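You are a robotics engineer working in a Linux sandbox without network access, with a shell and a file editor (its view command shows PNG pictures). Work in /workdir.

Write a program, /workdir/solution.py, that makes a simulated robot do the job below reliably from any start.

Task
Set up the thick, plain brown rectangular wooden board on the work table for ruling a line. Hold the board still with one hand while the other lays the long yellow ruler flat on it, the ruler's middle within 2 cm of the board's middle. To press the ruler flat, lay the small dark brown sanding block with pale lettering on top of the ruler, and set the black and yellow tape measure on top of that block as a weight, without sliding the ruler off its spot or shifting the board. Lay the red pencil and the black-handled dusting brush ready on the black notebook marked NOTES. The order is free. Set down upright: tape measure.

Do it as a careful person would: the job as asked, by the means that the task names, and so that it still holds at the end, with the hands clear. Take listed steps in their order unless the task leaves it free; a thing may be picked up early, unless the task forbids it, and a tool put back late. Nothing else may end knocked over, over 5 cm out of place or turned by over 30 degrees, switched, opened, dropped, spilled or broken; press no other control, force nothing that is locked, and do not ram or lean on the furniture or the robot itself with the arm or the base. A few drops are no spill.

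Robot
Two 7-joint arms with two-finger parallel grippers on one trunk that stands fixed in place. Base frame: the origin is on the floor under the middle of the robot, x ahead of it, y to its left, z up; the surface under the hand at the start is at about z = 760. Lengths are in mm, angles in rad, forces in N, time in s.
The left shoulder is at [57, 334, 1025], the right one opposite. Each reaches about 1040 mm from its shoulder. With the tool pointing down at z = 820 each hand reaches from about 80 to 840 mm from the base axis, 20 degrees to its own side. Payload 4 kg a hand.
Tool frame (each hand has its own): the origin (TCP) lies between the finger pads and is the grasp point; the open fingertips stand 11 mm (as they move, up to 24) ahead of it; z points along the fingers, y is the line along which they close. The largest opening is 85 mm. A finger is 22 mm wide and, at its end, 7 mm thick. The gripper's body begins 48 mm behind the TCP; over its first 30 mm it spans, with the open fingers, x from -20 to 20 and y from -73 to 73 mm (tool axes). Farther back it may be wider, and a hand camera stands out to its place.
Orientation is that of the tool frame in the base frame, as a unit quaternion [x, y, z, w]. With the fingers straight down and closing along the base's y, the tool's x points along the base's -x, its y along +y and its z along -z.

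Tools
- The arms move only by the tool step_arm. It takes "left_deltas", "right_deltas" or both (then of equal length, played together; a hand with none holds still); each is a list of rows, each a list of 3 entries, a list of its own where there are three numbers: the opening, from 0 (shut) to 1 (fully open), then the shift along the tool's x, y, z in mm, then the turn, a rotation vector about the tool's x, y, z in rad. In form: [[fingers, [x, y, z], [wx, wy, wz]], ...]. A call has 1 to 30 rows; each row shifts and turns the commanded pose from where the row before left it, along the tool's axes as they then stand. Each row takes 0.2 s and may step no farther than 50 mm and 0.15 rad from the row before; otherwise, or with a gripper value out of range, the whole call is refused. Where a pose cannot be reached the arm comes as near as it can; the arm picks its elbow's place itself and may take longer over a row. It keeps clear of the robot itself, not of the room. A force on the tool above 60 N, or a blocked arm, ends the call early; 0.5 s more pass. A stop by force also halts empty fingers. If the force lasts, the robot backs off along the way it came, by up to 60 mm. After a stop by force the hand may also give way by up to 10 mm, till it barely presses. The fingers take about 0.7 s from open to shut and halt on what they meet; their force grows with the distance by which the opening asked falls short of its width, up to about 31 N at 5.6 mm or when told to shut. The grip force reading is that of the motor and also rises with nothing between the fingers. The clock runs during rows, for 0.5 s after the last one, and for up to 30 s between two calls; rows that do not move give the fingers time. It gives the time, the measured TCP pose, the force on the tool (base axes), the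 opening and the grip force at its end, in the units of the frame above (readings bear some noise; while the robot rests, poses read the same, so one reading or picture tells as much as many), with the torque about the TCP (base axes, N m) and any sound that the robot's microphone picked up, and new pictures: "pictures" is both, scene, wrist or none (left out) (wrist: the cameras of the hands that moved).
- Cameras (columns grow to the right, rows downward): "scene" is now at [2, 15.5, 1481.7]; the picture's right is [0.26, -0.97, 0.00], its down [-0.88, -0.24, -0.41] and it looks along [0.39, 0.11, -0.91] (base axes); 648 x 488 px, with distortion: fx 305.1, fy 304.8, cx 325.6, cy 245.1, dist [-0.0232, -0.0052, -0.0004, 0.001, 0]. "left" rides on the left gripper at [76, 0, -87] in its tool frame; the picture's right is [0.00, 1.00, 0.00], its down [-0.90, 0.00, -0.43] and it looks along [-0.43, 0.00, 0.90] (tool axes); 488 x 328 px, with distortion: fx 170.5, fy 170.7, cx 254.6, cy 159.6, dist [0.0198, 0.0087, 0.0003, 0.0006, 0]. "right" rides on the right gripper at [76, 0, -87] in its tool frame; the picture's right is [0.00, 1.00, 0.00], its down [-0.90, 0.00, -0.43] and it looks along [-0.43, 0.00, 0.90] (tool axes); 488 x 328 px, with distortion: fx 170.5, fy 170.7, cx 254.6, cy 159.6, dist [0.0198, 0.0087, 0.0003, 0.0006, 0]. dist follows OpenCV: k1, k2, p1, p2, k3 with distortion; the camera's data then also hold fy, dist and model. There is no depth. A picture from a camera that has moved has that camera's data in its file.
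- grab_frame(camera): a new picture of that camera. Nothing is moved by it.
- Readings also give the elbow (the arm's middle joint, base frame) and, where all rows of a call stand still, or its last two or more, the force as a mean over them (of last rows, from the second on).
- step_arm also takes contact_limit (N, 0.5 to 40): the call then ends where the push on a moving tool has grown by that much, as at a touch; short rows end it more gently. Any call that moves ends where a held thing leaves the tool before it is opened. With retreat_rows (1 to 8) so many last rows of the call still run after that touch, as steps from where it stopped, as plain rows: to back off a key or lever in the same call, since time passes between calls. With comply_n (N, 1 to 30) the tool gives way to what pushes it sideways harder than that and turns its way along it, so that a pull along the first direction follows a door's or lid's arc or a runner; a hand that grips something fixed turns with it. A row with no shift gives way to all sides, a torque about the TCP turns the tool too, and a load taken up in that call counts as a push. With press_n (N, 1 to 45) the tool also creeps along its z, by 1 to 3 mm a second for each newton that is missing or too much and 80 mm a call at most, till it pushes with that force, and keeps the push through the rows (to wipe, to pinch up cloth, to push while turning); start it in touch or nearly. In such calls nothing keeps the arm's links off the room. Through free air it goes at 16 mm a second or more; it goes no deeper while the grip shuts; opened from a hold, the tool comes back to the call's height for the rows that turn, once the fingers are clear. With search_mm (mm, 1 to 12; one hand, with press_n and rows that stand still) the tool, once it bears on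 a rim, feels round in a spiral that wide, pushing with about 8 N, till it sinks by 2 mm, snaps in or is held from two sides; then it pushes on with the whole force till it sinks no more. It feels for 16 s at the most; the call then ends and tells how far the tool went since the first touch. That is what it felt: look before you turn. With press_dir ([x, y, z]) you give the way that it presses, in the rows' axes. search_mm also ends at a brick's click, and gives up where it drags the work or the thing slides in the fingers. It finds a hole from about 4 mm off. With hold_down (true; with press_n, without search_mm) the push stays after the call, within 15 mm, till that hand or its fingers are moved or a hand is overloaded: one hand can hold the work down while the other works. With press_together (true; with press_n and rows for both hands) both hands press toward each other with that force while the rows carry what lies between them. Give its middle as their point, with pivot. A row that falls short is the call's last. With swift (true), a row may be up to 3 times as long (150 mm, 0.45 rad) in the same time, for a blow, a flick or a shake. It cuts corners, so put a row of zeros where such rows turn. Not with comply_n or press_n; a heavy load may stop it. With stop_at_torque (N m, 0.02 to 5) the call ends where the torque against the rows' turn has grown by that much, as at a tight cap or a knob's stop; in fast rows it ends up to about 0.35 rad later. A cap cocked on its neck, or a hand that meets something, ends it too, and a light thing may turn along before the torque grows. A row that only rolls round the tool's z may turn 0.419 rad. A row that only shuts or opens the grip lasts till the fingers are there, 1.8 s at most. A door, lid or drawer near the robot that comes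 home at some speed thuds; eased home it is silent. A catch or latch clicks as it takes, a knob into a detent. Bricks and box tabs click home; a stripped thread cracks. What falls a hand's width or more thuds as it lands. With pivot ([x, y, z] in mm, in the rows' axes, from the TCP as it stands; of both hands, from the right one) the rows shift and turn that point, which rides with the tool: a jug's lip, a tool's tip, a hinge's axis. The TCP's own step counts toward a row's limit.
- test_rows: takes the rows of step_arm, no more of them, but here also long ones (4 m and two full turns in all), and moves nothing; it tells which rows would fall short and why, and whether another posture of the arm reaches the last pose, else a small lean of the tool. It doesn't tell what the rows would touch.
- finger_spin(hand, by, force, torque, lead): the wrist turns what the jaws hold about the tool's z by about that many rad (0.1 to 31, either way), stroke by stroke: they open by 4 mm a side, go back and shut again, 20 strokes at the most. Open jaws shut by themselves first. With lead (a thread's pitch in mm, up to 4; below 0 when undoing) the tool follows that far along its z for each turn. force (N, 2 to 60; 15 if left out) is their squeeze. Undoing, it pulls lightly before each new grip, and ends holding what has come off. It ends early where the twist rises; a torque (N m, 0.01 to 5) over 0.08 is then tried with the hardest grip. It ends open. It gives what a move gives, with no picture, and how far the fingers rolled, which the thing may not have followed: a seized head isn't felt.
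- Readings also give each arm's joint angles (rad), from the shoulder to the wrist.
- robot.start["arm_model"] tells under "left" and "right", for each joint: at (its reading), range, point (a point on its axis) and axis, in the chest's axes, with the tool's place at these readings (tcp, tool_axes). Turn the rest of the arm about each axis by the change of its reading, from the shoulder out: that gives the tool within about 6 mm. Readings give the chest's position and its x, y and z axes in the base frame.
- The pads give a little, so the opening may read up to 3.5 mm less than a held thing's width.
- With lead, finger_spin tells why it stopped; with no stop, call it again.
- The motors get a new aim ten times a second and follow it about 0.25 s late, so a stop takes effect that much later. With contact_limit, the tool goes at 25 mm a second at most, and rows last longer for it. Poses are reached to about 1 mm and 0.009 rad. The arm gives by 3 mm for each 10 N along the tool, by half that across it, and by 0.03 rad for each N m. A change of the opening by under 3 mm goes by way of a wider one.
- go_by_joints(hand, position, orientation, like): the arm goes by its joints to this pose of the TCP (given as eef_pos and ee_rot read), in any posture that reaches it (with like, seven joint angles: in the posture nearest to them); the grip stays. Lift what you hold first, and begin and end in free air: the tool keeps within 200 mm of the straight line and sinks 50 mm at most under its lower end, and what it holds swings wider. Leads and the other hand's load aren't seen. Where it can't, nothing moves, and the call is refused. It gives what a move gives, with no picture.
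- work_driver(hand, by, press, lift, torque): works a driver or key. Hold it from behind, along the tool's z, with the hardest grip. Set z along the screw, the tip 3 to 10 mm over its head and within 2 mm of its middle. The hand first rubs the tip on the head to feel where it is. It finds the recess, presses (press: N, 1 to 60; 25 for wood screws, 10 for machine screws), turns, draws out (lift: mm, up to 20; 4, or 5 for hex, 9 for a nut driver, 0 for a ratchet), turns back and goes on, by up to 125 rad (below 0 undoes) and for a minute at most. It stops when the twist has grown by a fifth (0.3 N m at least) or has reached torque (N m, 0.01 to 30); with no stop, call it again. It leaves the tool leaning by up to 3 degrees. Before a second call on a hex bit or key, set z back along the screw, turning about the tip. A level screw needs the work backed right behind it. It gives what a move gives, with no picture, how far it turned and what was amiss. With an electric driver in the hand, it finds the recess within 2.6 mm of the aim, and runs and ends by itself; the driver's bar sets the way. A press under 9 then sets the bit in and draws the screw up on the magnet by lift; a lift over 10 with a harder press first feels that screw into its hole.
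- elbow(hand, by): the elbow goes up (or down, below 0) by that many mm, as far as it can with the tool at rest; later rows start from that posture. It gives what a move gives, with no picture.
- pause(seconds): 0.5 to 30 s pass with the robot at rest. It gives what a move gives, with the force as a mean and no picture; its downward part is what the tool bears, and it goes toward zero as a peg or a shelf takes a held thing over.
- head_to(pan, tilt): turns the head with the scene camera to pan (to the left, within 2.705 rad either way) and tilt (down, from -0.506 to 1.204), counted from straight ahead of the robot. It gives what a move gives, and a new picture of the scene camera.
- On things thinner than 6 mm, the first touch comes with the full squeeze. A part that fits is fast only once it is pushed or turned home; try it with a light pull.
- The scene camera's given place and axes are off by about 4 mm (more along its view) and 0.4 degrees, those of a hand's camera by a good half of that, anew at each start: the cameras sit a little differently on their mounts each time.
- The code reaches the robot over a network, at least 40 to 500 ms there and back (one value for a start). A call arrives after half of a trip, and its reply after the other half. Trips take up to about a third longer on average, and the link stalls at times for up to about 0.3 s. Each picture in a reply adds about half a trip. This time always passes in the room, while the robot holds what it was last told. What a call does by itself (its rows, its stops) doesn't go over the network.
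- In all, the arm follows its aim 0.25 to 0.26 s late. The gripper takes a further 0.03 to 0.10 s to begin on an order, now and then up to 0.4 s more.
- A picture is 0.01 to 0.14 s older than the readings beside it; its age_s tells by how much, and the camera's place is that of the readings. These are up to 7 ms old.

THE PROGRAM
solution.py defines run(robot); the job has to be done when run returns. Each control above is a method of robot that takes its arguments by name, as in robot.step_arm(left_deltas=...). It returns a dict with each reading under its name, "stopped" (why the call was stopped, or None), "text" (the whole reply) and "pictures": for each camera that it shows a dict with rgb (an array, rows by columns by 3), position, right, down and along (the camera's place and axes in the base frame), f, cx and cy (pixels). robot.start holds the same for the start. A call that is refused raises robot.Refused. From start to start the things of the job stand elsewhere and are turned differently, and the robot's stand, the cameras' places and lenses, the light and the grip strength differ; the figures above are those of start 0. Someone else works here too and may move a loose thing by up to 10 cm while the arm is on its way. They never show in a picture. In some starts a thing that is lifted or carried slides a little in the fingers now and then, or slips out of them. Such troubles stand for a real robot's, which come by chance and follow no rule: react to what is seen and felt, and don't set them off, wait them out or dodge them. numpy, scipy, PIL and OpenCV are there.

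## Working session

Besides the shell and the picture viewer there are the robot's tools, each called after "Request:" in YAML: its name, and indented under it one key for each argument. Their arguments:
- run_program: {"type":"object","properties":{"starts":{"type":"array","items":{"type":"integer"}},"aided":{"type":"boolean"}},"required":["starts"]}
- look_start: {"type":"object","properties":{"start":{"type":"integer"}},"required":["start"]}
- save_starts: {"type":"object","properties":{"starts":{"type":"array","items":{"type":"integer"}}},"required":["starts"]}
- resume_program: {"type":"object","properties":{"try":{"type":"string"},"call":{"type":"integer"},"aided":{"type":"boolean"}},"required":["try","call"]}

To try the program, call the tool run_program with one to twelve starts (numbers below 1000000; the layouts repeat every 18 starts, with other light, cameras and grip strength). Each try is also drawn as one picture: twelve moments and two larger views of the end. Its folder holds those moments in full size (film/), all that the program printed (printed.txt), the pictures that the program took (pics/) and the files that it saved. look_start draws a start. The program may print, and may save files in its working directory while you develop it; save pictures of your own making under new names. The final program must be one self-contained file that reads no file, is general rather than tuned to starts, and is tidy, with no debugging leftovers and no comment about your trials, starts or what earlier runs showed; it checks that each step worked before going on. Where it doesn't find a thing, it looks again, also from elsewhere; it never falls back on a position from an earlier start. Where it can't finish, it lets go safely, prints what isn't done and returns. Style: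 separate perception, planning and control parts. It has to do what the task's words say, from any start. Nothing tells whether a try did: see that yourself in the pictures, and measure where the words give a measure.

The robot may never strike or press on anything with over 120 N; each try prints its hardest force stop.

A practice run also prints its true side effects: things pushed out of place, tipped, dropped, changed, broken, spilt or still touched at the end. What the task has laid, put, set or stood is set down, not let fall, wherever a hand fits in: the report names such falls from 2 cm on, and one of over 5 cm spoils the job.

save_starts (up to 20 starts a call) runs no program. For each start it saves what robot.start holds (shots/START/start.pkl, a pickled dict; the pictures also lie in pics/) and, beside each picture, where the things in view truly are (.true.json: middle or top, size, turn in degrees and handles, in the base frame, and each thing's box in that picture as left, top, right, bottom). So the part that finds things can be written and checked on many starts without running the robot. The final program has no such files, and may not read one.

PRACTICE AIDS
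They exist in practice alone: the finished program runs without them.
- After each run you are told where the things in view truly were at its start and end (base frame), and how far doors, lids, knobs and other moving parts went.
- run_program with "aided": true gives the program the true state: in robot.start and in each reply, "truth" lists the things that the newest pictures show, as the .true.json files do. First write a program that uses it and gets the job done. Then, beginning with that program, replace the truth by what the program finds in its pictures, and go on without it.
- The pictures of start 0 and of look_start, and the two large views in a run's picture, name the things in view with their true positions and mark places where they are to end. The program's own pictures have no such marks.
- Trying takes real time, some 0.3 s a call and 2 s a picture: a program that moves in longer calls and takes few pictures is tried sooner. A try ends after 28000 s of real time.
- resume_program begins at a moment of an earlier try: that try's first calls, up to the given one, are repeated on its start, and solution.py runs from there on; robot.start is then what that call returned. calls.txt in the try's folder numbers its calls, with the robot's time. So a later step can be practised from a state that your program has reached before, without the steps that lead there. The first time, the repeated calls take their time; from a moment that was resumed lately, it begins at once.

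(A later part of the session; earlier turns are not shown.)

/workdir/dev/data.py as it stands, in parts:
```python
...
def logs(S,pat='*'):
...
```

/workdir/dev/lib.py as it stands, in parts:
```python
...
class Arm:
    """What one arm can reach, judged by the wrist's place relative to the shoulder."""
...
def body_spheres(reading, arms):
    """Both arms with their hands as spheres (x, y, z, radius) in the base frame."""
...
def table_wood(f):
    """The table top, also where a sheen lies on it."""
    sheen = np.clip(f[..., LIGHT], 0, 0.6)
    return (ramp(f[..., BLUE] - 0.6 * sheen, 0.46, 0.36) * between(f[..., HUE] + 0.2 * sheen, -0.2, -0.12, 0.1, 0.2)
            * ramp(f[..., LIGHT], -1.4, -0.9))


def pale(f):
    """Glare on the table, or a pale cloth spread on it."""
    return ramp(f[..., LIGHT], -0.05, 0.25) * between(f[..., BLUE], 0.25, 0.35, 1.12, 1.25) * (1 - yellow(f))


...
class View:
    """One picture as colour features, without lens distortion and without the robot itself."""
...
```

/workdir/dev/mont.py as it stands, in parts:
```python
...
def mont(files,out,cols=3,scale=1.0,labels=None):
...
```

```bash
cd /workdir && cat src/p3_planning.py
```

```text
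# ======================================================================================
# Planning: grasps, places, the hold on the board, and paths
# ======================================================================================

TRAVEL_HEIGHT = 150.0           # above the table; clears the tallest things on it
COLUMN = Thing("arm's column", 110, 110, 400)
PAD_HALF_WIDTH = 11.0


@dataclass(frozen=True)
class Style:
    """How a thing may be gripped."""
    width: float                # between the pads, when held
    opening: float              # on the way down
    tips: float                 # height of the fingertips above its underside
    pinch: float                # height at which the pads meet it
    offsets: tuple              # places along its length
    most_tilt: float
    round: bool = False         # may be gripped at any angle about its length


STYLES = {
    RULER: Style(34, 52, 0.1, 2, (0, -25, 25, -50, 50), 0.65),
    BLOCK: Style(60, 79, 1.5, 7, (0, -15, 15, -30, 30), 0.9),
    TAPE: Style(32, 58, 20, 34, (0,), 0.9),
    PENCIL: Style(8, 26, 0.4, 4, (0, -20, 20, -40, 40, -60, 60), 0.8),
    BRUSH: Style(20, 40, 2.0, 12, (0, -15, 15, -30, 30, -45, 45), 0.95, round=True),
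}


@dataclass(frozen=True)
class Grasp:
    """How a hand holds a thing: its turn against the thing's length, its lean, its offset."""
    hand: str
    thing: Thing
    turn: float
    tilt: float
    roll: float
    along: float
    across: float = 0.0

    def aim(self, spot):
        """The hand's aim while the held thing is at this spot."""
        style = STYLES[self.thing]
        aim = np.array([0, 0, 0, spot.yaw + self.turn, self.tilt, self.roll])
        x, _, z = tool_axes(aim).T
        aim[2] = spot.base + style.tips + self.tip_depth(style.width)
        ahead = (aim[2] - spot.base - style.pinch) / -z[2]
        ahead = min(ahead, tip_length(style.width) - 2)
        aside = (spot.base + style.pinch - aim[2] - ahead * z[2]) / x[2] if abs(x[2]) > 0.05 else 0
        pinch = ahead * z + np.clip(aside, -8, 8) * x
        aim[:2] = spot.to_base([self.along, self.across]) - pinch[:2]
        return aim

    def tip_depth(self, opening):
        """How far the fingers' lowest corner is below the TCP at an opening."""
        x, y, z = np.abs(tool_axes([0, 0, 0, 0, self.tilt, self.roll])[2])
        return tip_length(opening) * z + PAD_HALF_WIDTH * x + (opening / 2 + 7) * y

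    def spot(self, aim):
        """Where the held thing is while the hand is at this aim."""
        at_origin = Spot(self.thing, np.zeros(2), aim[3] - self.turn, 0.0)
        shift = aim[:3] - self.aim(at_origin)[:3]
        return replace(at_origin, xy=shift[:2], base=shift[2])


class Planner:
    """Chooses grasps and places by cost: little lean, far from limits, clear of other things."""

    def __init__(self, arms, spots):
        self.arms, self.spots = arms, spots
        self.columns = [Spot(COLUMN, arm.shoulder[:2], 0.0) for arm in arms.values()]

    def obstacles(self, *leave_out):
        return self.columns + [s for t, s in self.spots.items() if t not in leave_out]

    def aim_costs(self, hand, aims, opening, obstacles):
        """The cost of each aim: the arm's strain, and the hand's nearness to things."""
        aims = np.asarray(aims, float)
        costs = self.arms[hand].strain(aims)
        able = np.isfinite(costs)
        if able.any():
            spheres = hand_spheres(opening)
            centres = place_spheres(aims[able], spheres)
            gaps = np.min([spot.distance(centres) for spot in obstacles], 0) - spheres[:, 3]
            body_height = (centres[:, 12:, 2] - spheres[12:, 3]).min(1) - TABLE_Z
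            costs[able] += (np.maximum(0, 10 - gaps.min(1)) ** 2 / 25
                            + np.maximum(0, 28 - body_height) ** 2 / 100)
        return costs

    def grasp_options(self, spot, hands=HANDS):
        """The feasible grasps of a thing with their costs, cheapest first."""
        style, options = STYLES[spot.thing], []
        tilts = [t for t in np.arange(-12, 7) * 0.08 if abs(t) <= style.most_tilt]
        rolls = (0, -0.15, 0.15, -0.3, 0.3) if style.round else (0,)
        for hand in hands:
            grasps = [Grasp(hand, spot.thing, *values)
                      for values in product((0, np.pi), tilts, rolls, style.offsets)]
            costs = self.aim_costs(hand, [g.aim(spot) for g in grasps], style.opening,
                                   self.obstacles(spot.thing))
            options += [(cost + 1.5 * abs(g.tilt) + 5 * abs(g.roll) + abs(g.along) / 40, g)
                        for cost, g in zip(costs, grasps) if np.isfinite(cost)]
        return sorted(options, key=lambda option: option[0])

    def place_options(self, grasp, targets):
        """The feasible ones of the (cost, spot) targets for a held thing, cheapest first."""
        below = [t for t, s in self.spots.items() if s.top <= targets[0][1].base + 1]
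        costs = self.aim_costs(grasp.hand, [grasp.aim(spot) for _, spot in targets],
                               STYLES[grasp.thing].opening, self.obstacles(grasp.thing, *below))
        options = [(cost + extra, spot) for cost, (extra, spot) in zip(costs, targets)
                   if np.isfinite(cost)]
        return sorted(options, key=lambda option: option[0])

    def transfers(self, spot, targets, hands=HANDS, count=6):
        """The best (cost, grasp, target) for taking a thing to one of the targets."""
        best = []
        for pick_cost, grasp in self.grasp_options(spot, hands):
            if len(best) >= count and pick_cost > best[count - 1][0]:
                break
            for place_cost, target in self.place_options(grasp, targets)[:1]:
                best.append((pick_cost + place_cost, grasp, target))
                best.sort(key=lambda option: option[0])
        return best[:count]

    def crowding(self, spot, room, *leave_out):
        """A cost for a thing lying nearer than room to others that stand higher than its base."""
        outline = spot.outline(step=10)
        gaps = [other.level_distance(outline).min() for other in self.obstacles(spot.thing, *leave_out)
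                if other.top > spot.base + 1]
        gap = min(gaps, default=np.inf)
        return 3 * max(0, 1 - gap / room) ** 2 + (50 if gap < 6 else 0)

    def notebook_targets(self, thing):
        """Spots on the notebook that leave room for a second thing beside this one."""
        notebook, targets = self.spots[NOTEBOOK], []
        for turn, across in product(np.arange(24) * np.pi / 12, (-45, -27, 0, 27, 45)):
            yaw = notebook.yaw + turn
            spot = Spot(thing, notebook.xy + across * direction(yaw + np.pi / 2), yaw, notebook.top)
            overhang = max(0, notebook.level_distance(spot.outline()).max() + 8)
            cost = (overhang / 6 + abs(wrap(turn, np.pi)) / 2 + abs(abs(across) - 27) / 25
                    + self.crowding(spot, 35))
            targets.append((cost, spot))
        return targets

    def ruler_targets(self):
        """Spots on the board's middle, lengthwise if the ends stay clear of other things."""
        board, targets = self.spots[BOARD], []
        for turn in np.arange(36) * np.pi / 18:
            spot = Spot(RULER, board.xy, board.yaw + turn, board.top)
            targets.append((1.5 * abs(wrap(turn, np.pi)) + self.crowding(spot, 60, BLOCK), spot))
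        return targets

    def stack_targets(self, thing, xy, below):
        """Spots at a point on top of another thing, best in line with it."""
        return [(1.5 * abs(wrap(turn, np.pi)), Spot(thing, xy, below.yaw + turn, below.top))
                for turn in np.arange(24) * np.pi / 12]

    def hold_options(self, grasp, target, table):
        """The (cost, aim) at which the free hand can press on the board while the ruler is laid."""
        board, hand = self.spots[BOARD], OTHER[grasp.hand]
        points = board.to_base(list(product((-80, -55, -28, 0, 28, 55, 80), (-43, -22, 0, 22, 43))))
        points = points[(target.level_distance(points) > 22) & table.contains(points, 20)]
        leans = [(0, 0)] + [pair for a in (-0.6, -0.45, -0.3, 0.3, 0.45, 0.6)
                            for pair in ((a, 0), (0, a))]
        aims = np.array([[*xy, board.top, heading, *lean] for xy, heading, lean
                         in product(points, np.arange(12) * np.pi / 6, leans)]).reshape(-1, 6)
        if not len(aims):
            return []
        axes = tool_axes(aims)
        aims[:, :3] -= tip_length(0) * axes[:, :, 2]
        aims[:, 2] += PAD_HALF_WIDTH * np.abs(axes[:, 2, 0]) + 7 * np.abs(axes[:, 2, 1])
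        ruler_path = replace(target, base=target.base + TRAVEL_HEIGHT)
        costs = self.aim_costs(hand, aims, 0, self.obstacles(BOARD, RULER) + [ruler_path])
        aims, costs = aims[costs < 6], costs[costs < 6]
        own, laying = hand_spheres(0)[8:], hand_spheres(STYLES[RULER].opening)[8:]
        centres, gaps = place_spheres(aims, own), np.full(len(aims), np.inf)
        for height in (0, 50, 100, TRAVEL_HEIGHT):
            others = place_spheres(shifted(grasp.aim(target), height * UP), laying)
            between = np.linalg.norm(centres[:, :, None] - others, axis=-1)
            gaps = np.minimum(gaps, (between - own[:, 3:] - laying[:, 3]).min((1, 2), initial=np.inf))
        crossed = self.arms[hand].side * (aims[:, 1] - HAND_LENGTH * tool_axes(aims)[:, 1, 2] - target.xy[1])
        costs += (np.maximum(0, 55 - gaps) ** 2 / 300 + np.abs(aims[:, 4]) + 1.3 * np.abs(aims[:, 5])
                  + np.maximum(0, 60 - crossed) / 50)
        order = [i for i in np.argsort(costs) if gaps[i] > 15]
        return [(costs[i], aims[i]) for i in order[:20]]

    def overlook(self, hand, aim, base, aside=0.0):
        """An aim above another from which the hand's camera sees that place and its surroundings."""
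        x, _, z = tool_axes(aim).T
        level = np.array([*x[:2], 0]) / np.linalg.norm(x[:2])
        rise = max(TABLE_Z + TRAVEL_HEIGHT - base, 110)
        return self.arms[hand].within_reach(shifted(aim, z * rise / z[2] - aside * level))

    def rest_aim(self, hand):
        """Where a hand waits, clear of the work and of the head's view of it."""
        arm = self.arms[hand]
        azimuth = arm.side * 1.0
        return arm.unwound([*(arm.shoulder[:2] + 330 * direction(azimuth)), TABLE_Z + 290,
                            azimuth + np.pi, 0, 0])

    def route(self, hand, start, goal, height, swing=0.0):
        """Waypoints from one aim to another: up to a height, across and down, all within reach.

        The hand turns only up there, and at least swing away from the arms' columns."""
        arm = self.arms[hand]
        goal = arm.unwound(goal)

        def free(aim):
            for column in self.columns:
                away = aim[:2] - column.xy
                gap = np.linalg.norm(away)
                aim = shifted(aim, [*(away * max(0, swing - gap) / gap), 0])
            return aim

        ends = [shifted(aim, max(0, height - aim[2]) * UP) for aim in (start, goal)]
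        turns = abs(goal[3] - start[3]) > 0.3
        across = [free(aim) if turns else aim for aim in np.linspace(*ends, 9)]
        waypoints = [start]
        for aim in [ends[0], *across, ends[1]]:
            waypoints.append(arm.within_reach(aim))
        return waypoints[1:] + [goal]
```

```bash
cd /workdir && cat src/p4_control.py src/t5_job.py
```

```text
# ======================================================================================
# Control: moving the hands, feeling for contact, taking pictures
# ======================================================================================

FAST, CAREFUL = (46.0, 0.14), (30.0, 0.09)       # the most a row shifts and turns
MOST_ROWS = 30


class Rig:
    """The robot's controls, with the latest readings and what each hand was last told."""

    def __init__(self, robot):
        self.robot, self.reading = robot, robot.start
        self.arms = {hand: Arm(hand, robot.start) for hand in HANDS}
        self.aims = {hand: self.measured(hand) for hand in HANDS}
        self.openings = {hand: FULL_OPENING for hand in HANDS}

    def call(self, control, **arguments):
        reply = getattr(self.robot, control)(**arguments)
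        self.reading = {**self.reading, **reply}
        return reply

    def measured(self, hand):
        axes = Rotation.from_quat(self.reading[f"{hand}_ee_rot"]).as_matrix()
        heading, roll, tilt = Rotation.from_matrix(axes * [-1, 1, -1]).as_euler("ZXY")
        aim = [*self.reading[f"{hand}_eef_pos"], heading, -tilt, roll]
        return self.arms[hand].unwound(aim, self.reading[f"{hand}_joint angles"][6])

    def width(self, hand):
        return self.reading[f"{hand}_width"]

    def rows(self, hand, aims):
        """The rows that take the commanded pose through these aims."""
        aims = np.array([self.aims[hand], *aims])
        axes = tool_axes(aims)
        grip = float(np.clip(self.openings[hand] / FULL_OPENING, 0, 1))
        return [[grip, (axes[i].T @ (aims[i + 1, :3] - aims[i, :3])).tolist(),
                 Rotation.from_matrix(axes[i].T @ axes[i + 1]).as_rotvec().tolist()]
                for i in range(len(aims) - 1)]

    def steps(self, hand, waypoints, pace):
        """Aims along the waypoints, one for each row, that start and end gently."""
        points = np.array([self.aims[hand], *waypoints])
        legs = np.diff(points, axis=0)
        lengths = np.maximum(np.linalg.norm(legs[:, :3], axis=1) / pace[0],
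                             np.abs(legs[:, 3:]).sum(1) / pace[1])
        marks = np.concatenate([[0], np.cumsum(lengths + 1e-9)])
        speeds = np.ones(int(np.ceil(marks[-1])) + (marks[-1] > 1))
        speeds[[0, -1]] = 0.5 if len(speeds) > 1 else 1
        at = np.cumsum(speeds) / speeds.sum() * marks[-1]
        return list(np.stack([np.interp(at, marks, column) for column in points.T], 1))

    def can_follow(self, hand, waypoints):
        """Whether the arm gets through these waypoints from where it is."""
        aims = self.steps(hand, waypoints, FAST)
        aims = aims[::-1][::len(aims) // MOST_ROWS + 1][::-1]
        try:
            reply = self.robot.test_rows(**{f"{hand}_deltas": self.rows(hand, aims)})
        except self.robot.Refused:
            return False
        return f"{hand} hand would fall short" not in reply

    def play(self, hand, aims, **options):
        """Plays one row for each aim. Tells whether the hand got to the last one."""
        for first in range(0, len(aims), MOST_ROWS):
            part = aims[first:first + MOST_ROWS]
            reply = self.call("step_arm", **{f"{hand}_deltas": self.rows(hand, part)}, **options)
            self.aims[hand] = np.array(part[-1])
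            measured = self.measured(hand)
            turn = Rotation.from_matrix(tool_axes(measured).T @ tool_axes(part[-1])).magnitude()
            if reply["stopped"] or np.linalg.norm(measured[:3] - part[-1][:3]) > 7 or turn > 0.04:
                self.aims[hand] = measured
                return False
        return True

    def follow(self, hand, waypoints, pace=FAST, **options):
        return self.play(hand, self.steps(hand, waypoints, pace), **options)

    def trimmed(self, hand, aim):
        """The aim to command so that the hand, as it now deviates, gets to this one."""
        aim = self.arms[hand].unwound(aim, self.reading[f"{hand}_joint angles"][6])
        return aim + np.clip(self.aims[hand] - self.measured(hand), [-3] * 3 + [-0.02] * 3, [3] * 3 + [0.02] * 3)

    def feel_down(self, hand, aim, margin=6.0):
        """Goes to an aim and on below it until the hand touches.

        Gives how far above the aim the touch came, or None if there was none."""
        near = shifted(aim, margin * UP)
        if self.follow(hand, [near], (5.0, 0.03), contact_limit=5):
            near = self.trimmed(hand, near)
            creep = [shifted(near, -depth * UP) for depth in np.arange(0, 2 * margin + 6)]
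            if self.play(hand, creep, contact_limit=3):
                return None
        return self.measured(hand)[2] - aim[2]

    def set_fingers(self, hand, opening):
        self.openings[hand] = opening
        self.play(hand, [self.aims[hand]])
        return self.width(hand)

    def press_down(self, hand, force):
        """Presses straight down and keeps pressing. Gives the force that the hand bears."""
        down = tool_axes(self.aims[hand]).T @ -UP
        self.call("step_arm", **{f"{hand}_deltas": self.rows(hand, [self.aims[hand]] * 8)},
                  press_n=force, press_dir=down.tolist(), hold_down=True)
        self.aims[hand] = self.measured(hand)
        return self.bearing(hand)

    def bearing(self, hand):
        return self.call("pause", seconds=0.5)[f"{hand}_mean force"][2]

    def picture(self, camera):
        return self.call("grab_frame", camera=camera)["pictures"][camera]

    def turn_head(self, pan, tilt):
        return self.call("head_to", pan=pan, tilt=tilt)["pictures"]["scene"]

import pickle, time
np.set_printoptions(suppress=True,linewidth=200)
NAMES={'mahogany blank':BOARD,'notebook':NOTEBOOK,'ruler':RULER,'sanding block':BLOCK,'tape measure':TAPE,'pencil':PENCIL,'dusting brush':BRUSH}
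def truth_spots(truth):
    out={}
    for t in truth:
        if t['name'] in NAMES:
            th=NAMES[t['name']]
            yaw=np.radians(t['yaw'])+(np.pi/2 if th in (BLOCK,NOTEBOOK) else 0)
            out[th]=Spot(th,np.array(t['centre'][:2]),yaw,t['foot_top_z'][0] if t['foot_top_z'][0]>762 else 760.)
    return out
class Table:
    def contains(self,p,m): return p[:,0]>200+m
class Job:
    def __init__(s,robot):
        s.rig=Rig(robot); s.spots={}; s.pl=Planner(s.rig.arms,s.spots); s.log=[]; s.held={}
        s.log.append(('start',None,robot.start,None))
    def say(s,*a): print(f"[{s.rig.reading['clock']:.1f}]",*a,flush=True)
    def look(s,cam,tag,thing,head=None):
        pic=s.rig.turn_head(*head) if head else s.rig.picture(cam)
        r=dict(s.rig.reading); r['pictures']={cam:pic}
        s.log.append((tag,thing and thing.name,r,{h:(g.thing.name,g.spot(s.rig.measured(h)).__dict__|{'thing':None}) for h,g in s.held.items()}))
        for th,sp in truth_spots(r['truth']).items():
            old=s.spots.get(th)
            if old is not None and th not in [g.thing for g in s.held.values()] and sp.shift_from(old)>5: s.say('   MOVED',th.name,old.xy.round(),sp.xy.round(),round(np.degrees(wrap(sp.yaw-old.yaw))),'at',tag,thing and thing.name)
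            s.spots[th]=sp
        for h,g in s.held.items():
            for t in r['truth']:
                if NAMES.get(t['name'])==g.thing:
                    e=g.spot(s.rig.measured(h)); s.say('   inhand',t['name'],e.to_local(t['centre'][:2]).round(1),round(t['centre'][2]-e.base-g.thing.height/2,1),'tilt',t['tilt'],'w',s.rig.width(h))
    def go(s,hand,goal,pace=FAST,swing=0,height=TABLE_Z+TRAVEL_HEIGHT+24):
        way=s.pl.route(hand,s.rig.aims[hand],goal,height,swing)
        can=s.rig.can_follow(hand,way)
        ok=s.rig.follow(hand,way,pace)
        if not (ok and can): s.say('GO',hand,can,ok,np.round(goal,2),s.rig.reading['stopped'],s.rig.reading[hand+'_joint angles'],s.rig.measured(hand).round(2))
        return ok
    def rest(s,hand):
        if np.abs(s.rig.aims[hand]-s.pl.rest_aim(hand)).max()>1:
            s.rig.openings[hand]=85; s.go(hand,s.pl.rest_aim(hand))
    def pick(s,thing,targets):
        rig=s.rig; style=STYLES[thing]
        for attempt in range(5):
            spot=s.spots[thing]; t0=time.process_time()
            opts=s.pl.transfers(spot,targets())
            cost,g,target=opts[0]; hand=g.hand
            s.say('pick',thing.name,round(cost,2),hand,np.round([g.turn,g.tilt,g.roll,g.along],2),'plan s',round(time.process_time()-t0,1))
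            s.rest(OTHER[hand])
            rig.openings[hand]=85
            aim=rig.arms[hand].unwound(g.aim(spot))
            if not s.go(hand,s.pl.overlook(hand,aim,spot.base)): continue
            s.look(hand,'hover',thing)
            if s.spots[thing].shift_from(spot)>8: continue
            low=rig.arms[hand].within_reach(shifted(aim,(thing.height-style.tips+28)*UP))
            rig.openings[hand]=style.opening
            rig.follow(hand,[low]); s.look(hand,'low',thing)
            if s.spots[thing].shift_from(spot)>8: continue
            rise=g.tip_depth(style.width)-g.tip_depth(style.opening)
            if thing is TAPE:
                ok=rig.follow(hand,[aim],(5,0.03),contact_limit=5)
            else:
                t=rig.feel_down(hand,shifted(aim,-(style.tips+rise)*UP))
                s.say('touch',t,(rig.measured(hand)-aim).round(3),rig.reading[hand+'_joint angles'])
                rig.play(hand,[shifted(rig.aims[hand],(style.tips+rise)*UP)])
            w=rig.set_fingers(hand,0)
            s.say('width',w,(rig.measured(hand)-aim).round(3),rig.reading[hand+'_contact_force'],rig.reading[hand+'_grasp_force'])
            s.held[hand]=g
            s.look(hand,'grip',thing)
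            ok=rig.follow(hand,[shifted(aim,10*UP),low,s.pl.overlook(hand,aim,spot.base)],CAREFUL)
            s.say('lifted',ok,rig.width(hand),rig.reading['stopped'])
            s.look(hand,'lift',thing)
            if not s.lost(g,False): return g
    def lost(s,g,hold):
        rig=s.rig; hand=g.hand; why=rig.reading['stopped']; z=rig.measured(hand)[2]; r=rig.call('pause',seconds=0.5)
        if rig.width(hand)>STYLES[g.thing].width-5: return False
        s.say('LOST',why,z,r.get('sound')); del s.held[hand]; rig.set_fingers(hand,85); s.look('scene','lost',g.thing); s.look(hand,'lost',g.thing)
        if hold: rig.follow(OTHER[hand],[shifted(rig.aims[OTHER[hand]],60*UP)])
        return True
    def put(s,g,targets,hold=False):
        rig=s.rig; hand=g.hand; style=STYLES[g.thing]; other=OTHER[hand]
        if hold:
            best=None
            for c,t in s.pl.place_options(g,targets())[:8]:
                for hc,ha in s.pl.hold_options(g,t,Table())[:1]:
                    if best is None or c+hc<best[0]: best=(c+hc,t,ha)
            _,t,ha=best; ha=rig.arms[other].unwound(ha)
            s.say('hold',round(_,2),ha.round(2),'ruler turn',np.degrees(wrap(t.yaw-s.spots[BOARD].yaw)).round())
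            s.go(other,s.pl.overlook(other,ha,790)); s.look(other,'holdlook',BOARD)
            rig.openings[other]=0
            rig.follow(other,[rig.arms[other].within_reach(shifted(ha,30*UP))])
            s.say('hold touch',rig.feel_down(other,ha)); s.say('press',rig.press_down(other,10))
            targets=lambda:[(0,t)]
        for attempt in range(4):
            cost,target=s.pl.place_options(g,targets())[0]
            aim=rig.arms[hand].unwound(g.aim(target))
            s.say('put',g.thing.name,round(cost,2),aim.round(2))
            over=s.pl.overlook(hand,aim,target.base,aside=45) if not hold else rig.arms[hand].within_reach(shifted(aim,120*UP))
            ok=s.go(hand,over,CAREFUL,swing=g.thing.length/2+100)
            if s.lost(g,hold): return False
            if not ok: continue
            s.look(hand,'over',g.thing)
            if hold: s.look('scene','over',g.thing); s.look(other,'over',g.thing)
            if s.pl.place_options(g,targets())[0][1].shift_from(target)<6: break
        rig.follow(hand,[rig.arms[hand].within_reach(shifted(aim,40*UP)),shifted(aim,22*UP)],CAREFUL); s.look(hand,'near',g.thing)
        if s.lost(g,hold): return False
        t=rig.feel_down(hand,aim)
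        if s.lost(g,hold): return False
        s.say('down',t,rig.reading['stopped'][:60] if rig.reading['stopped'] else None,(rig.measured(hand)-aim).round(3),rig.reading[hand+'_joint angles'])
        rig.set_fingers(hand,min(style.opening,style.width+16)); del s.held[hand]
        s.spots[g.thing]=target
        rig.follow(hand,[shifted(aim,10*UP),rig.arms[hand].within_reach(shifted(aim,(g.thing.height-style.tips+28)*UP))],CAREFUL)
        rig.openings[hand]=85
        rig.follow(hand,[s.pl.overlook(hand,aim,target.base) if not hold else rig.arms[hand].within_reach(shifted(aim,130*UP))]); s.look(hand,'placed',g.thing)
        s.say('placed err',target.to_local(s.spots[g.thing].xy).round(1),s.spots[g.thing].base-target.base)
        if hold:
            s.say('still',rig.bearing(other)); s.rest(hand)
            rig.follow(other,[shifted(rig.aims[other],30*UP)],CAREFUL)
        return True
    def do(s):
        for h in HANDS: s.rest(h)
        s.look('scene','survey',None,head=(0.15,0.95))
        pl=s.pl; sp=s.spots
        for thing,targets in ((PENCIL,lambda:pl.notebook_targets(PENCIL)),(BRUSH,lambda:pl.notebook_targets(BRUSH)),(RULER,pl.ruler_targets),
                (BLOCK,lambda:pl.stack_targets(BLOCK,sp[RULER].xy,sp[RULER])),(TAPE,lambda:pl.stack_targets(TAPE,sp[BLOCK].xy,sp[BLOCK]))):
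            for k in range(8):
                g=s.pick(thing,targets)
                if g and s.put(g,targets,thing is RULER): break
        for h in HANDS: s.rest(h)
        s.look('scene','final',None)
def run(robot):
    job=Job(robot)
    try: job.do()
    finally: pickle.dump(job.log,open('log.pkl','wb'))
```

```bash
cd /workdir && cat dev/data.py dev/ev_terrain.py dev/build.sh dev/mont.py; cat dev/ev_wrist.py; ls runs; cat shots/0/pics/*scene.true.json | head -c 3000
```

```text
"""Dataset of (picture, reading, truth spots) for perception work."""
import pickle,glob,json,sys,numpy as np
sys.path.insert(0,'/workdir/dev')
NAMES={'mahogany blank':'BOARD','notebook':'NOTEBOOK','ruler':'RULER','sanding block':'BLOCK','tape measure':'TAPE','pencil':'PENCIL','dusting brush':'BRUSH'}
def tspots(S,truth):
    out={}
    for t in truth:
        if t['name'] in NAMES:
            th=getattr(S,NAMES[t['name']])
            yaw=np.radians(t['yaw'])+(np.pi/2 if th in (S.BLOCK,S.NOTEBOOK) else 0)
            out[th]=S.Spot(th,np.array(t['centre'][:2]),yaw,t['foot_top_z'][0] if t['foot_top_z'][0]>762 else 760.)
    return out
def starts(S):
    for d in sorted(glob.glob('/workdir/shots/*'),key=lambda d:int(d.split('/')[-1])):
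        r=pickle.load(open(d+'/start.pkl','rb')); sp={}
        for c in ('scene','left','right'): sp.update(tspots(S,json.load(open(f'{d}/pics/000_{c}.true.json'))['things']))
        yield int(d.split('/')[-1]),r,sp
def logs(S,pat='*'):
    for f in sorted(glob.glob(f'/workdir/runs/{pat}/log.pkl')):
        L=pickle.load(open(f,'rb'))
        if not isinstance(L[0],tuple) or 'truth' not in L[0][2]: continue
        sp={}; out=[]
        for tag,name,r,held in L:
            now=tspots(S,r['truth']); sp={**sp,**now}
            out.append(dict(run=f.split('/')[-2],tag=tag,thing=getattr(S,NAMES.get(name,''),None) or next((t for t in S.THINGS if t.name==name),None),r=r,spots=sp,seen=set(now),held=held or {}))
        yield out
import sys,time; sys.path[:0]=['/workdir/dev']
import lib as S, numpy as np, cv2
from data import *; from mont import mont
ims=[]
def draw(T,spots,name):
    H=T.heights(); im=cv2.applyColorMap((H/135*255).astype(np.uint8),cv2.COLORMAP_TURBO); im[(H==0)]=(60,60,60); im[(H==0)&(T.table>0)]=(200,200,200)
    im=cv2.resize(im,None,fx=2,fy=2,interpolation=cv2.INTER_NEAREST)
    for q in spots.values(): cv2.polylines(im,[((q.outline()-T.CORNER)[:,::-1]/T.CELL*2+1).astype(np.int32)],True,(255,0,255))
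    im=im[50:340,90:480][::-1,::-1].copy(); cv2.putText(im,name,(2,12),0,0.45,(0,255,0)); return im
if __name__=='__main__':
  for L in logs(S,sys.argv[1]):
    arms={h:S.Arm(h,L[0]['r']) for h in S.HANDS}
    e=next(e for e in L if e['tag']=='survey'); v=S.View(e['r']['pictures']['scene'],S.body_spheres(e['r'],arms))
    T=S.Terrain(v,e['spots'].values(),[a.shoulder[:2] for a in arms.values()]); ims.append(draw(T,e['spots'],e['run']))
    if len(sys.argv)>2:
        for x in L:
            if x['tag']=='hover' and x['thing'] in (S.BLOCK,S.BRUSH):
                T.carve(S.View(list(x['r']['pictures'].values())[0],S.body_spheres(x['r'],arms)),x['spots'].values())
        ims.append(draw(T,e['spots'],'wrist'))
  mont(ims,'/workdir/view/a.png',4)
#!/bin/sh
cd /workdir; cat src/p1_model.py src/p2_perception.py src/p3_planning.py src/p4_control.py > dev/lib.py
import sys,cv2,numpy as np,os
def mont(files,out,cols=3,scale=1.0,labels=None):
    ims=[]
    for i,f in enumerate(files):
        im=cv2.imread(f) if isinstance(f,str) else f.copy()
        if scale!=1: im=cv2.resize(im,None,fx=scale,fy=scale,interpolation=cv2.INTER_CUBIC if scale>1 else cv2.INTER_AREA)
        lab=labels[i] if labels else (os.path.basename(f)[:-4] if isinstance(f,str) else '')
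        cv2.putText(im,lab,(3,im.shape[0]-6),0,0.45,(0,255,0),1)
        ims.append(im)
    h=max(i.shape[0] for i in ims); w=max(i.shape[1] for i in ims)
    rows=(len(ims)+cols-1)//cols
    M=np.zeros((rows*h,cols*w,3),np.uint8)
    for i,im in enumerate(ims): M[i//cols*h:i//cols*h+im.shape[0],i%cols*w:i%cols*w+im.shape[1]]=im
    cv2.imwrite(out,M)
if __name__=='__main__':
    mont(sys.argv[4:],sys.argv[1],int(sys.argv[2]),float(sys.argv[3]))
import sys,time; sys.path[:0]=['/workdir/dev']
import lib as S, numpy as np, cv2
from data import *; from cam import plane; from mont import mont
from multiprocessing import Pool
cv2.setNumThreads(1)
tags=sys.argv[1].split(',')
items=[]
for L in logs(S,sys.argv[2] if len(sys.argv)>2 else '*'):
    arms={h:S.Arm(h,L[0]['r']) for h in S.HANDS}
    for e in L:
        if e['tag'] in tags and not (e['tag']=='low' and e['thing'] is S.RULER) and e['thing'] in e['seen'] and 'scene' not in e['r']['pictures']: items.append((e,arms))
COL={S.BOARD:S.light_wood,S.NOTEBOOK:S.grey,S.BLOCK:S.dark_wood,S.RULER:S.yellow}
def one(i):
    e,arms=items[i]; r=e['r']; th=e['thing']; sp=e['spots']; c,p=list(r['pictures'].items())[0]
    v=S.View(p,S.body_spheres(r,arms)); t=sp[th]; t0=time.process_time()
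    grounds=[S.open_ground]+[COL[k] for k,q in sp.items() if k in COL and k is not th and q.top<=t.base+4 and q.level_distance(t.xy)<0]
    F=S.Finder(v,th,[q for k,q in sp.items() if k is not th and q.top>t.top+1],grounds)
    res=F.search(t.xy+np.random.default_rng(i).normal(0,15,2),140,t.base)
    bad=[s for s in res if t.level_distance(s.spot.xy)>25]
    b=res[0]; half=max(th.length/2+40,70)
    im=plane(p,[*t.xy,t.base+th.height*0.7],[*t.axes[0],0],[*-t.axes[1],0],(-half,half),(-half*0.7,half*0.7),half/110)[:154,:220].copy()
    cv2.polylines(im,[((t.to_local(b.spot.outline())*[1,-1]+[half,half*0.7])/(half/110)).astype(np.int32)],True,(255,255,0))
    cv2.putText(im,f"{e['run'][4:]} {e['tag']} {b.score:.2f} {b.seen:.2f}",(2,12),0,0.4,(0,255,0))
    parts=[F.judge(np.array([[*b.spot.xy,b.spot.yaw]]),t.base,[q])[0,0] for q in F.parts(2.5,t.xy)]
    return th,[b.score,b.seen,bad[0].score if bad else 0,*t.to_local(b.spot.xy),np.degrees(S.wrap(b.spot.yaw-t.yaw,np.pi)),time.process_time()-t0],im,parts
with Pool(2) as p: R=p.map(one,range(len(items)))
ims=[]; np.set_printoptions(linewidth=200,precision=2,suppress=True)
for th in S.THINGS:
    rows=[r for r in R if r[0]==th]
    if not rows: continue
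    A=np.array([r[1] for r in rows])
    print(f"{th.name[:8]:8} n {len(A)} score {A[:,0].min():.2f}/{np.median(A[:,0]):.2f} seen {A[:,1].min():.2f}/{np.median(A[:,1]):.2f} false {A[:,2].max():.2f} max",np.abs(A[:,3:6]).max(0).round(1),'med',np.median(np.abs(A[:,3:6]),0).round(1),f't {A[:,6].mean():.1f}',np.mean([r[3] for r in rows],0))
    err=np.abs(A[:,3:6]).max(1); o=list(np.argsort(-err)[:4])+list(np.argsort(A[:,0])[:3]); ims+=[rows[i][2] for i in (o*7)[:7]]
mont(ims,'/workdir/view/a.png',7)

for r in R:
    if r[0] is S.BRUSH and r[1][0]<0.85: print(np.array(r[1]),np.array(r[3]))
002_start0
003_start3
004_start0
005_start0
005_start8
006_start0
006_start1
006_start2
006_start4
007_start13
008_start14
009_start14
011_start38
011_start39
011_start40
011_start41
011_start42
011_start43
011_start44
011_start45
011_start46
{"time_s": 0.0, "things": [{"name": "ruler", "centre": [226.0, 494.0, 761.0], "size": [312.0, 34.0, 3.0], "yaw": -90.0, "tilt": 0, "foot_top_z": [760.0, 763.0], "box": [114, 221, 227, 259]}, {"name": "mahogany blank", "centre": [309.0, 138.0, 775.0], "size": [200.0, 120.0, 30.0], "yaw": -85.0, "tilt": 0, "foot_top_z": [760.0, 790.0], "box": [263, 212, 350, 270]}, {"name": "sanding block", "centre": [785.0, -280.0, 766.0], "size": [60.0, 110.0, 13.0], "yaw": -86.0, "tilt": 0, "foot_top_z": [760.0, 773.0], "box": [470, 125, 492, 154]}, {"name": "tape measure", "centre": [368.0, 338.0, 793.0], "size": [72.0, 32.0, 67.0], "yaw": -111.0, "tilt": 1, "foot_top_z": [760.0, 827.0], "box": [227, 187, 257, 216]}, {"name": "pencil", "centre": [403.0, -4.0, 764.0], "size": [172.0, 8.0, 8.0], "yaw": -169.0, "tilt": 0, "foot_top_z": [760.0, 768.0], "box": [368, 195, 370, 254]}, {"name": "notebook", "centre": [362.0, -157.0, 766.0], "size": [155.0, 210.0, 13.0], "yaw":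 61.0, "tilt": 0, "foot_top_z": [760.0, 773.0], "box": [376, 206, 471, 298]}, {"name": "dusting brush", "centre": [647.0, 157.0, 771.0], "size": [155.0, 24.0, 24.0], "yaw": -15.0, "tilt": 1, "foot_top_z": [759.0, 784.0], "box": [317, 124, 346, 161]}, {"name": "oil spray button", "centre": [660.0, -150.0, 877.0], "handles": [[660.0, -150.0, 888.0]], "moves": "slides", "axis": [0.0, 0.0, -1.0], "now": -0.0, "shut_open": [0.0, 5.0], "box": [444, 127, 452, 136]}, {"name": "fretboard oil bottle", "centre": [660.0, -150.0, 813.0], "size": [53.0, 53.0, 106.0], "yaw": 175.0, "tilt": 0, "foot_top_z": [760.0, 866.0], "box": [427, 133, 451, 167]}, {"name": "microfibre cloth", "centre": [591.0, -94.0, 778.0], "corners": [[678.0, -109.0, 777.0], [642.0, -43.0, 786.0], [521.0, -35.0, 793.0], [537.0, -167.0, 763.0]], "top_z": 814.0, "own_corners": [[521.0, -35.0, 793.0], [537.0, -167.0, 763.0], [678.0, -109.0, 777.0], [642.0, -43.0, 786.0]], "lies_open": 0.43, "box": [389, 150, 445, 196]}, {"name": "parts box lid", "centre": [710.0, -138.0, 783.0], "size": [37.0, 37.0, 7.0], "yaw": -84.0, "tilt": 0, "foot_top_z": [779.0, 786.0], "box": [428, 137, 440, 147]}, {"name": "small parts box", "centre": [710.0, -138.0, 770.0], "size": [36.0, 36.0, 21.0], "yaw": -84.0, "tilt": 0, "foot_top_z": [760.0, 781.0], "box": [425, 139, 430, 152]}, {"name": "wax block", "centre": [738.0, -165.0, 770.0], "size": [20.0, 18.0, 20.0], "yaw": -90.0, "tilt": 0, "foot_top_z": [760.0, 780.0]}, {"name": "wrench case lid", "centre": [620.0, 357.0, 765.0], "handles": [[578.0, 357.0, 776.0]], "moves": "turns", "axis": [0.0, -1.0, 0.0], "pivot": [664.0, 357.0, 777.0], "now": 180.0, "shut_open": [0.0, 180.0], "box": [241, 120, 292, 152]}, {"name": "long hex key", "centre": [635.0, 333.0, 766.0], "size": [64.0, 20.0, 4.0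], "yaw": -67.0, "tilt": 1, "foot_top_z": [763.0, 769.0], "box": [266, 131, 286, 138]}, {"name": "guitar pick", "centre": [619.0, 363.0, 764.0], "size": [26.0, 31.0, 1.0], "yaw": -85.0, "tilt": 0, "foot_top_z": [763.0, 765.0], "bo
```

View /workdir/view/a.png

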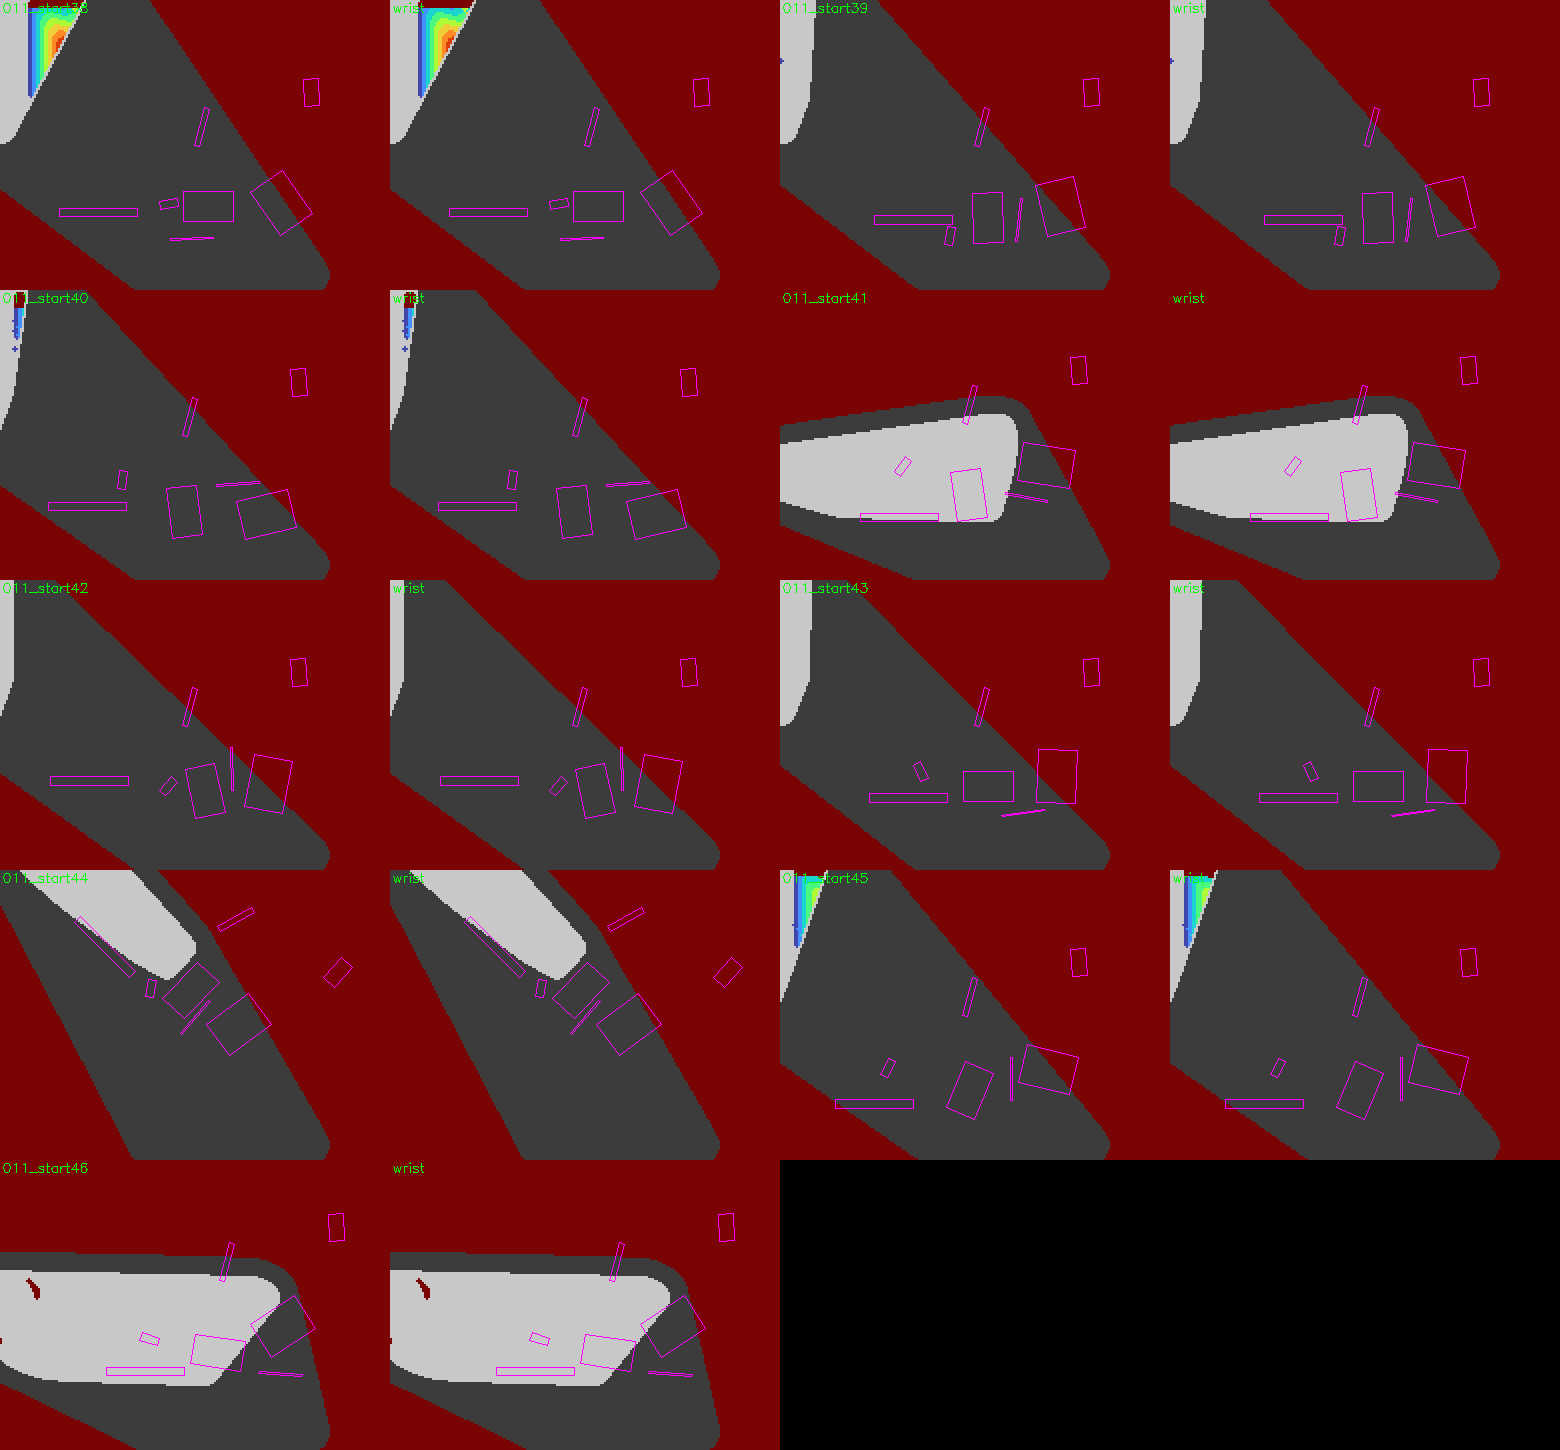

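```bash
cd /workdir && cat > dev/ev_mask.py <<'E'
import sys,time; sys.path[:0]=['/workdir/dev']
import lib as S, numpy as np, cv2
from data import *; from mont import mont
ims=[]
for L in logs(S,sys.argv[1]):
    arms={h:S.Arm(h,L[0]['r']) for h in S.HANDS}
    e=next(e for e in L if e['tag']=='survey'); p=e['r']['pictures']['scene']; v=S.View(p,S.body_spheres(e['r'],arms))
    f=v.features
    m=np.dstack([S.pale(f),S.table_wood(f),np.isnan(f[...,0])*0.5]); m=np.uint8(np.nan_to_num(m)*255)
    ims+= [p['rgb'][...,::-1].copy(),m]
mont(ims,'/workdir/view/a.png',4,0.7)
E
python3 dev/ev_mask.py '011_start[34][8901346]'
```

```text
(no output)
```

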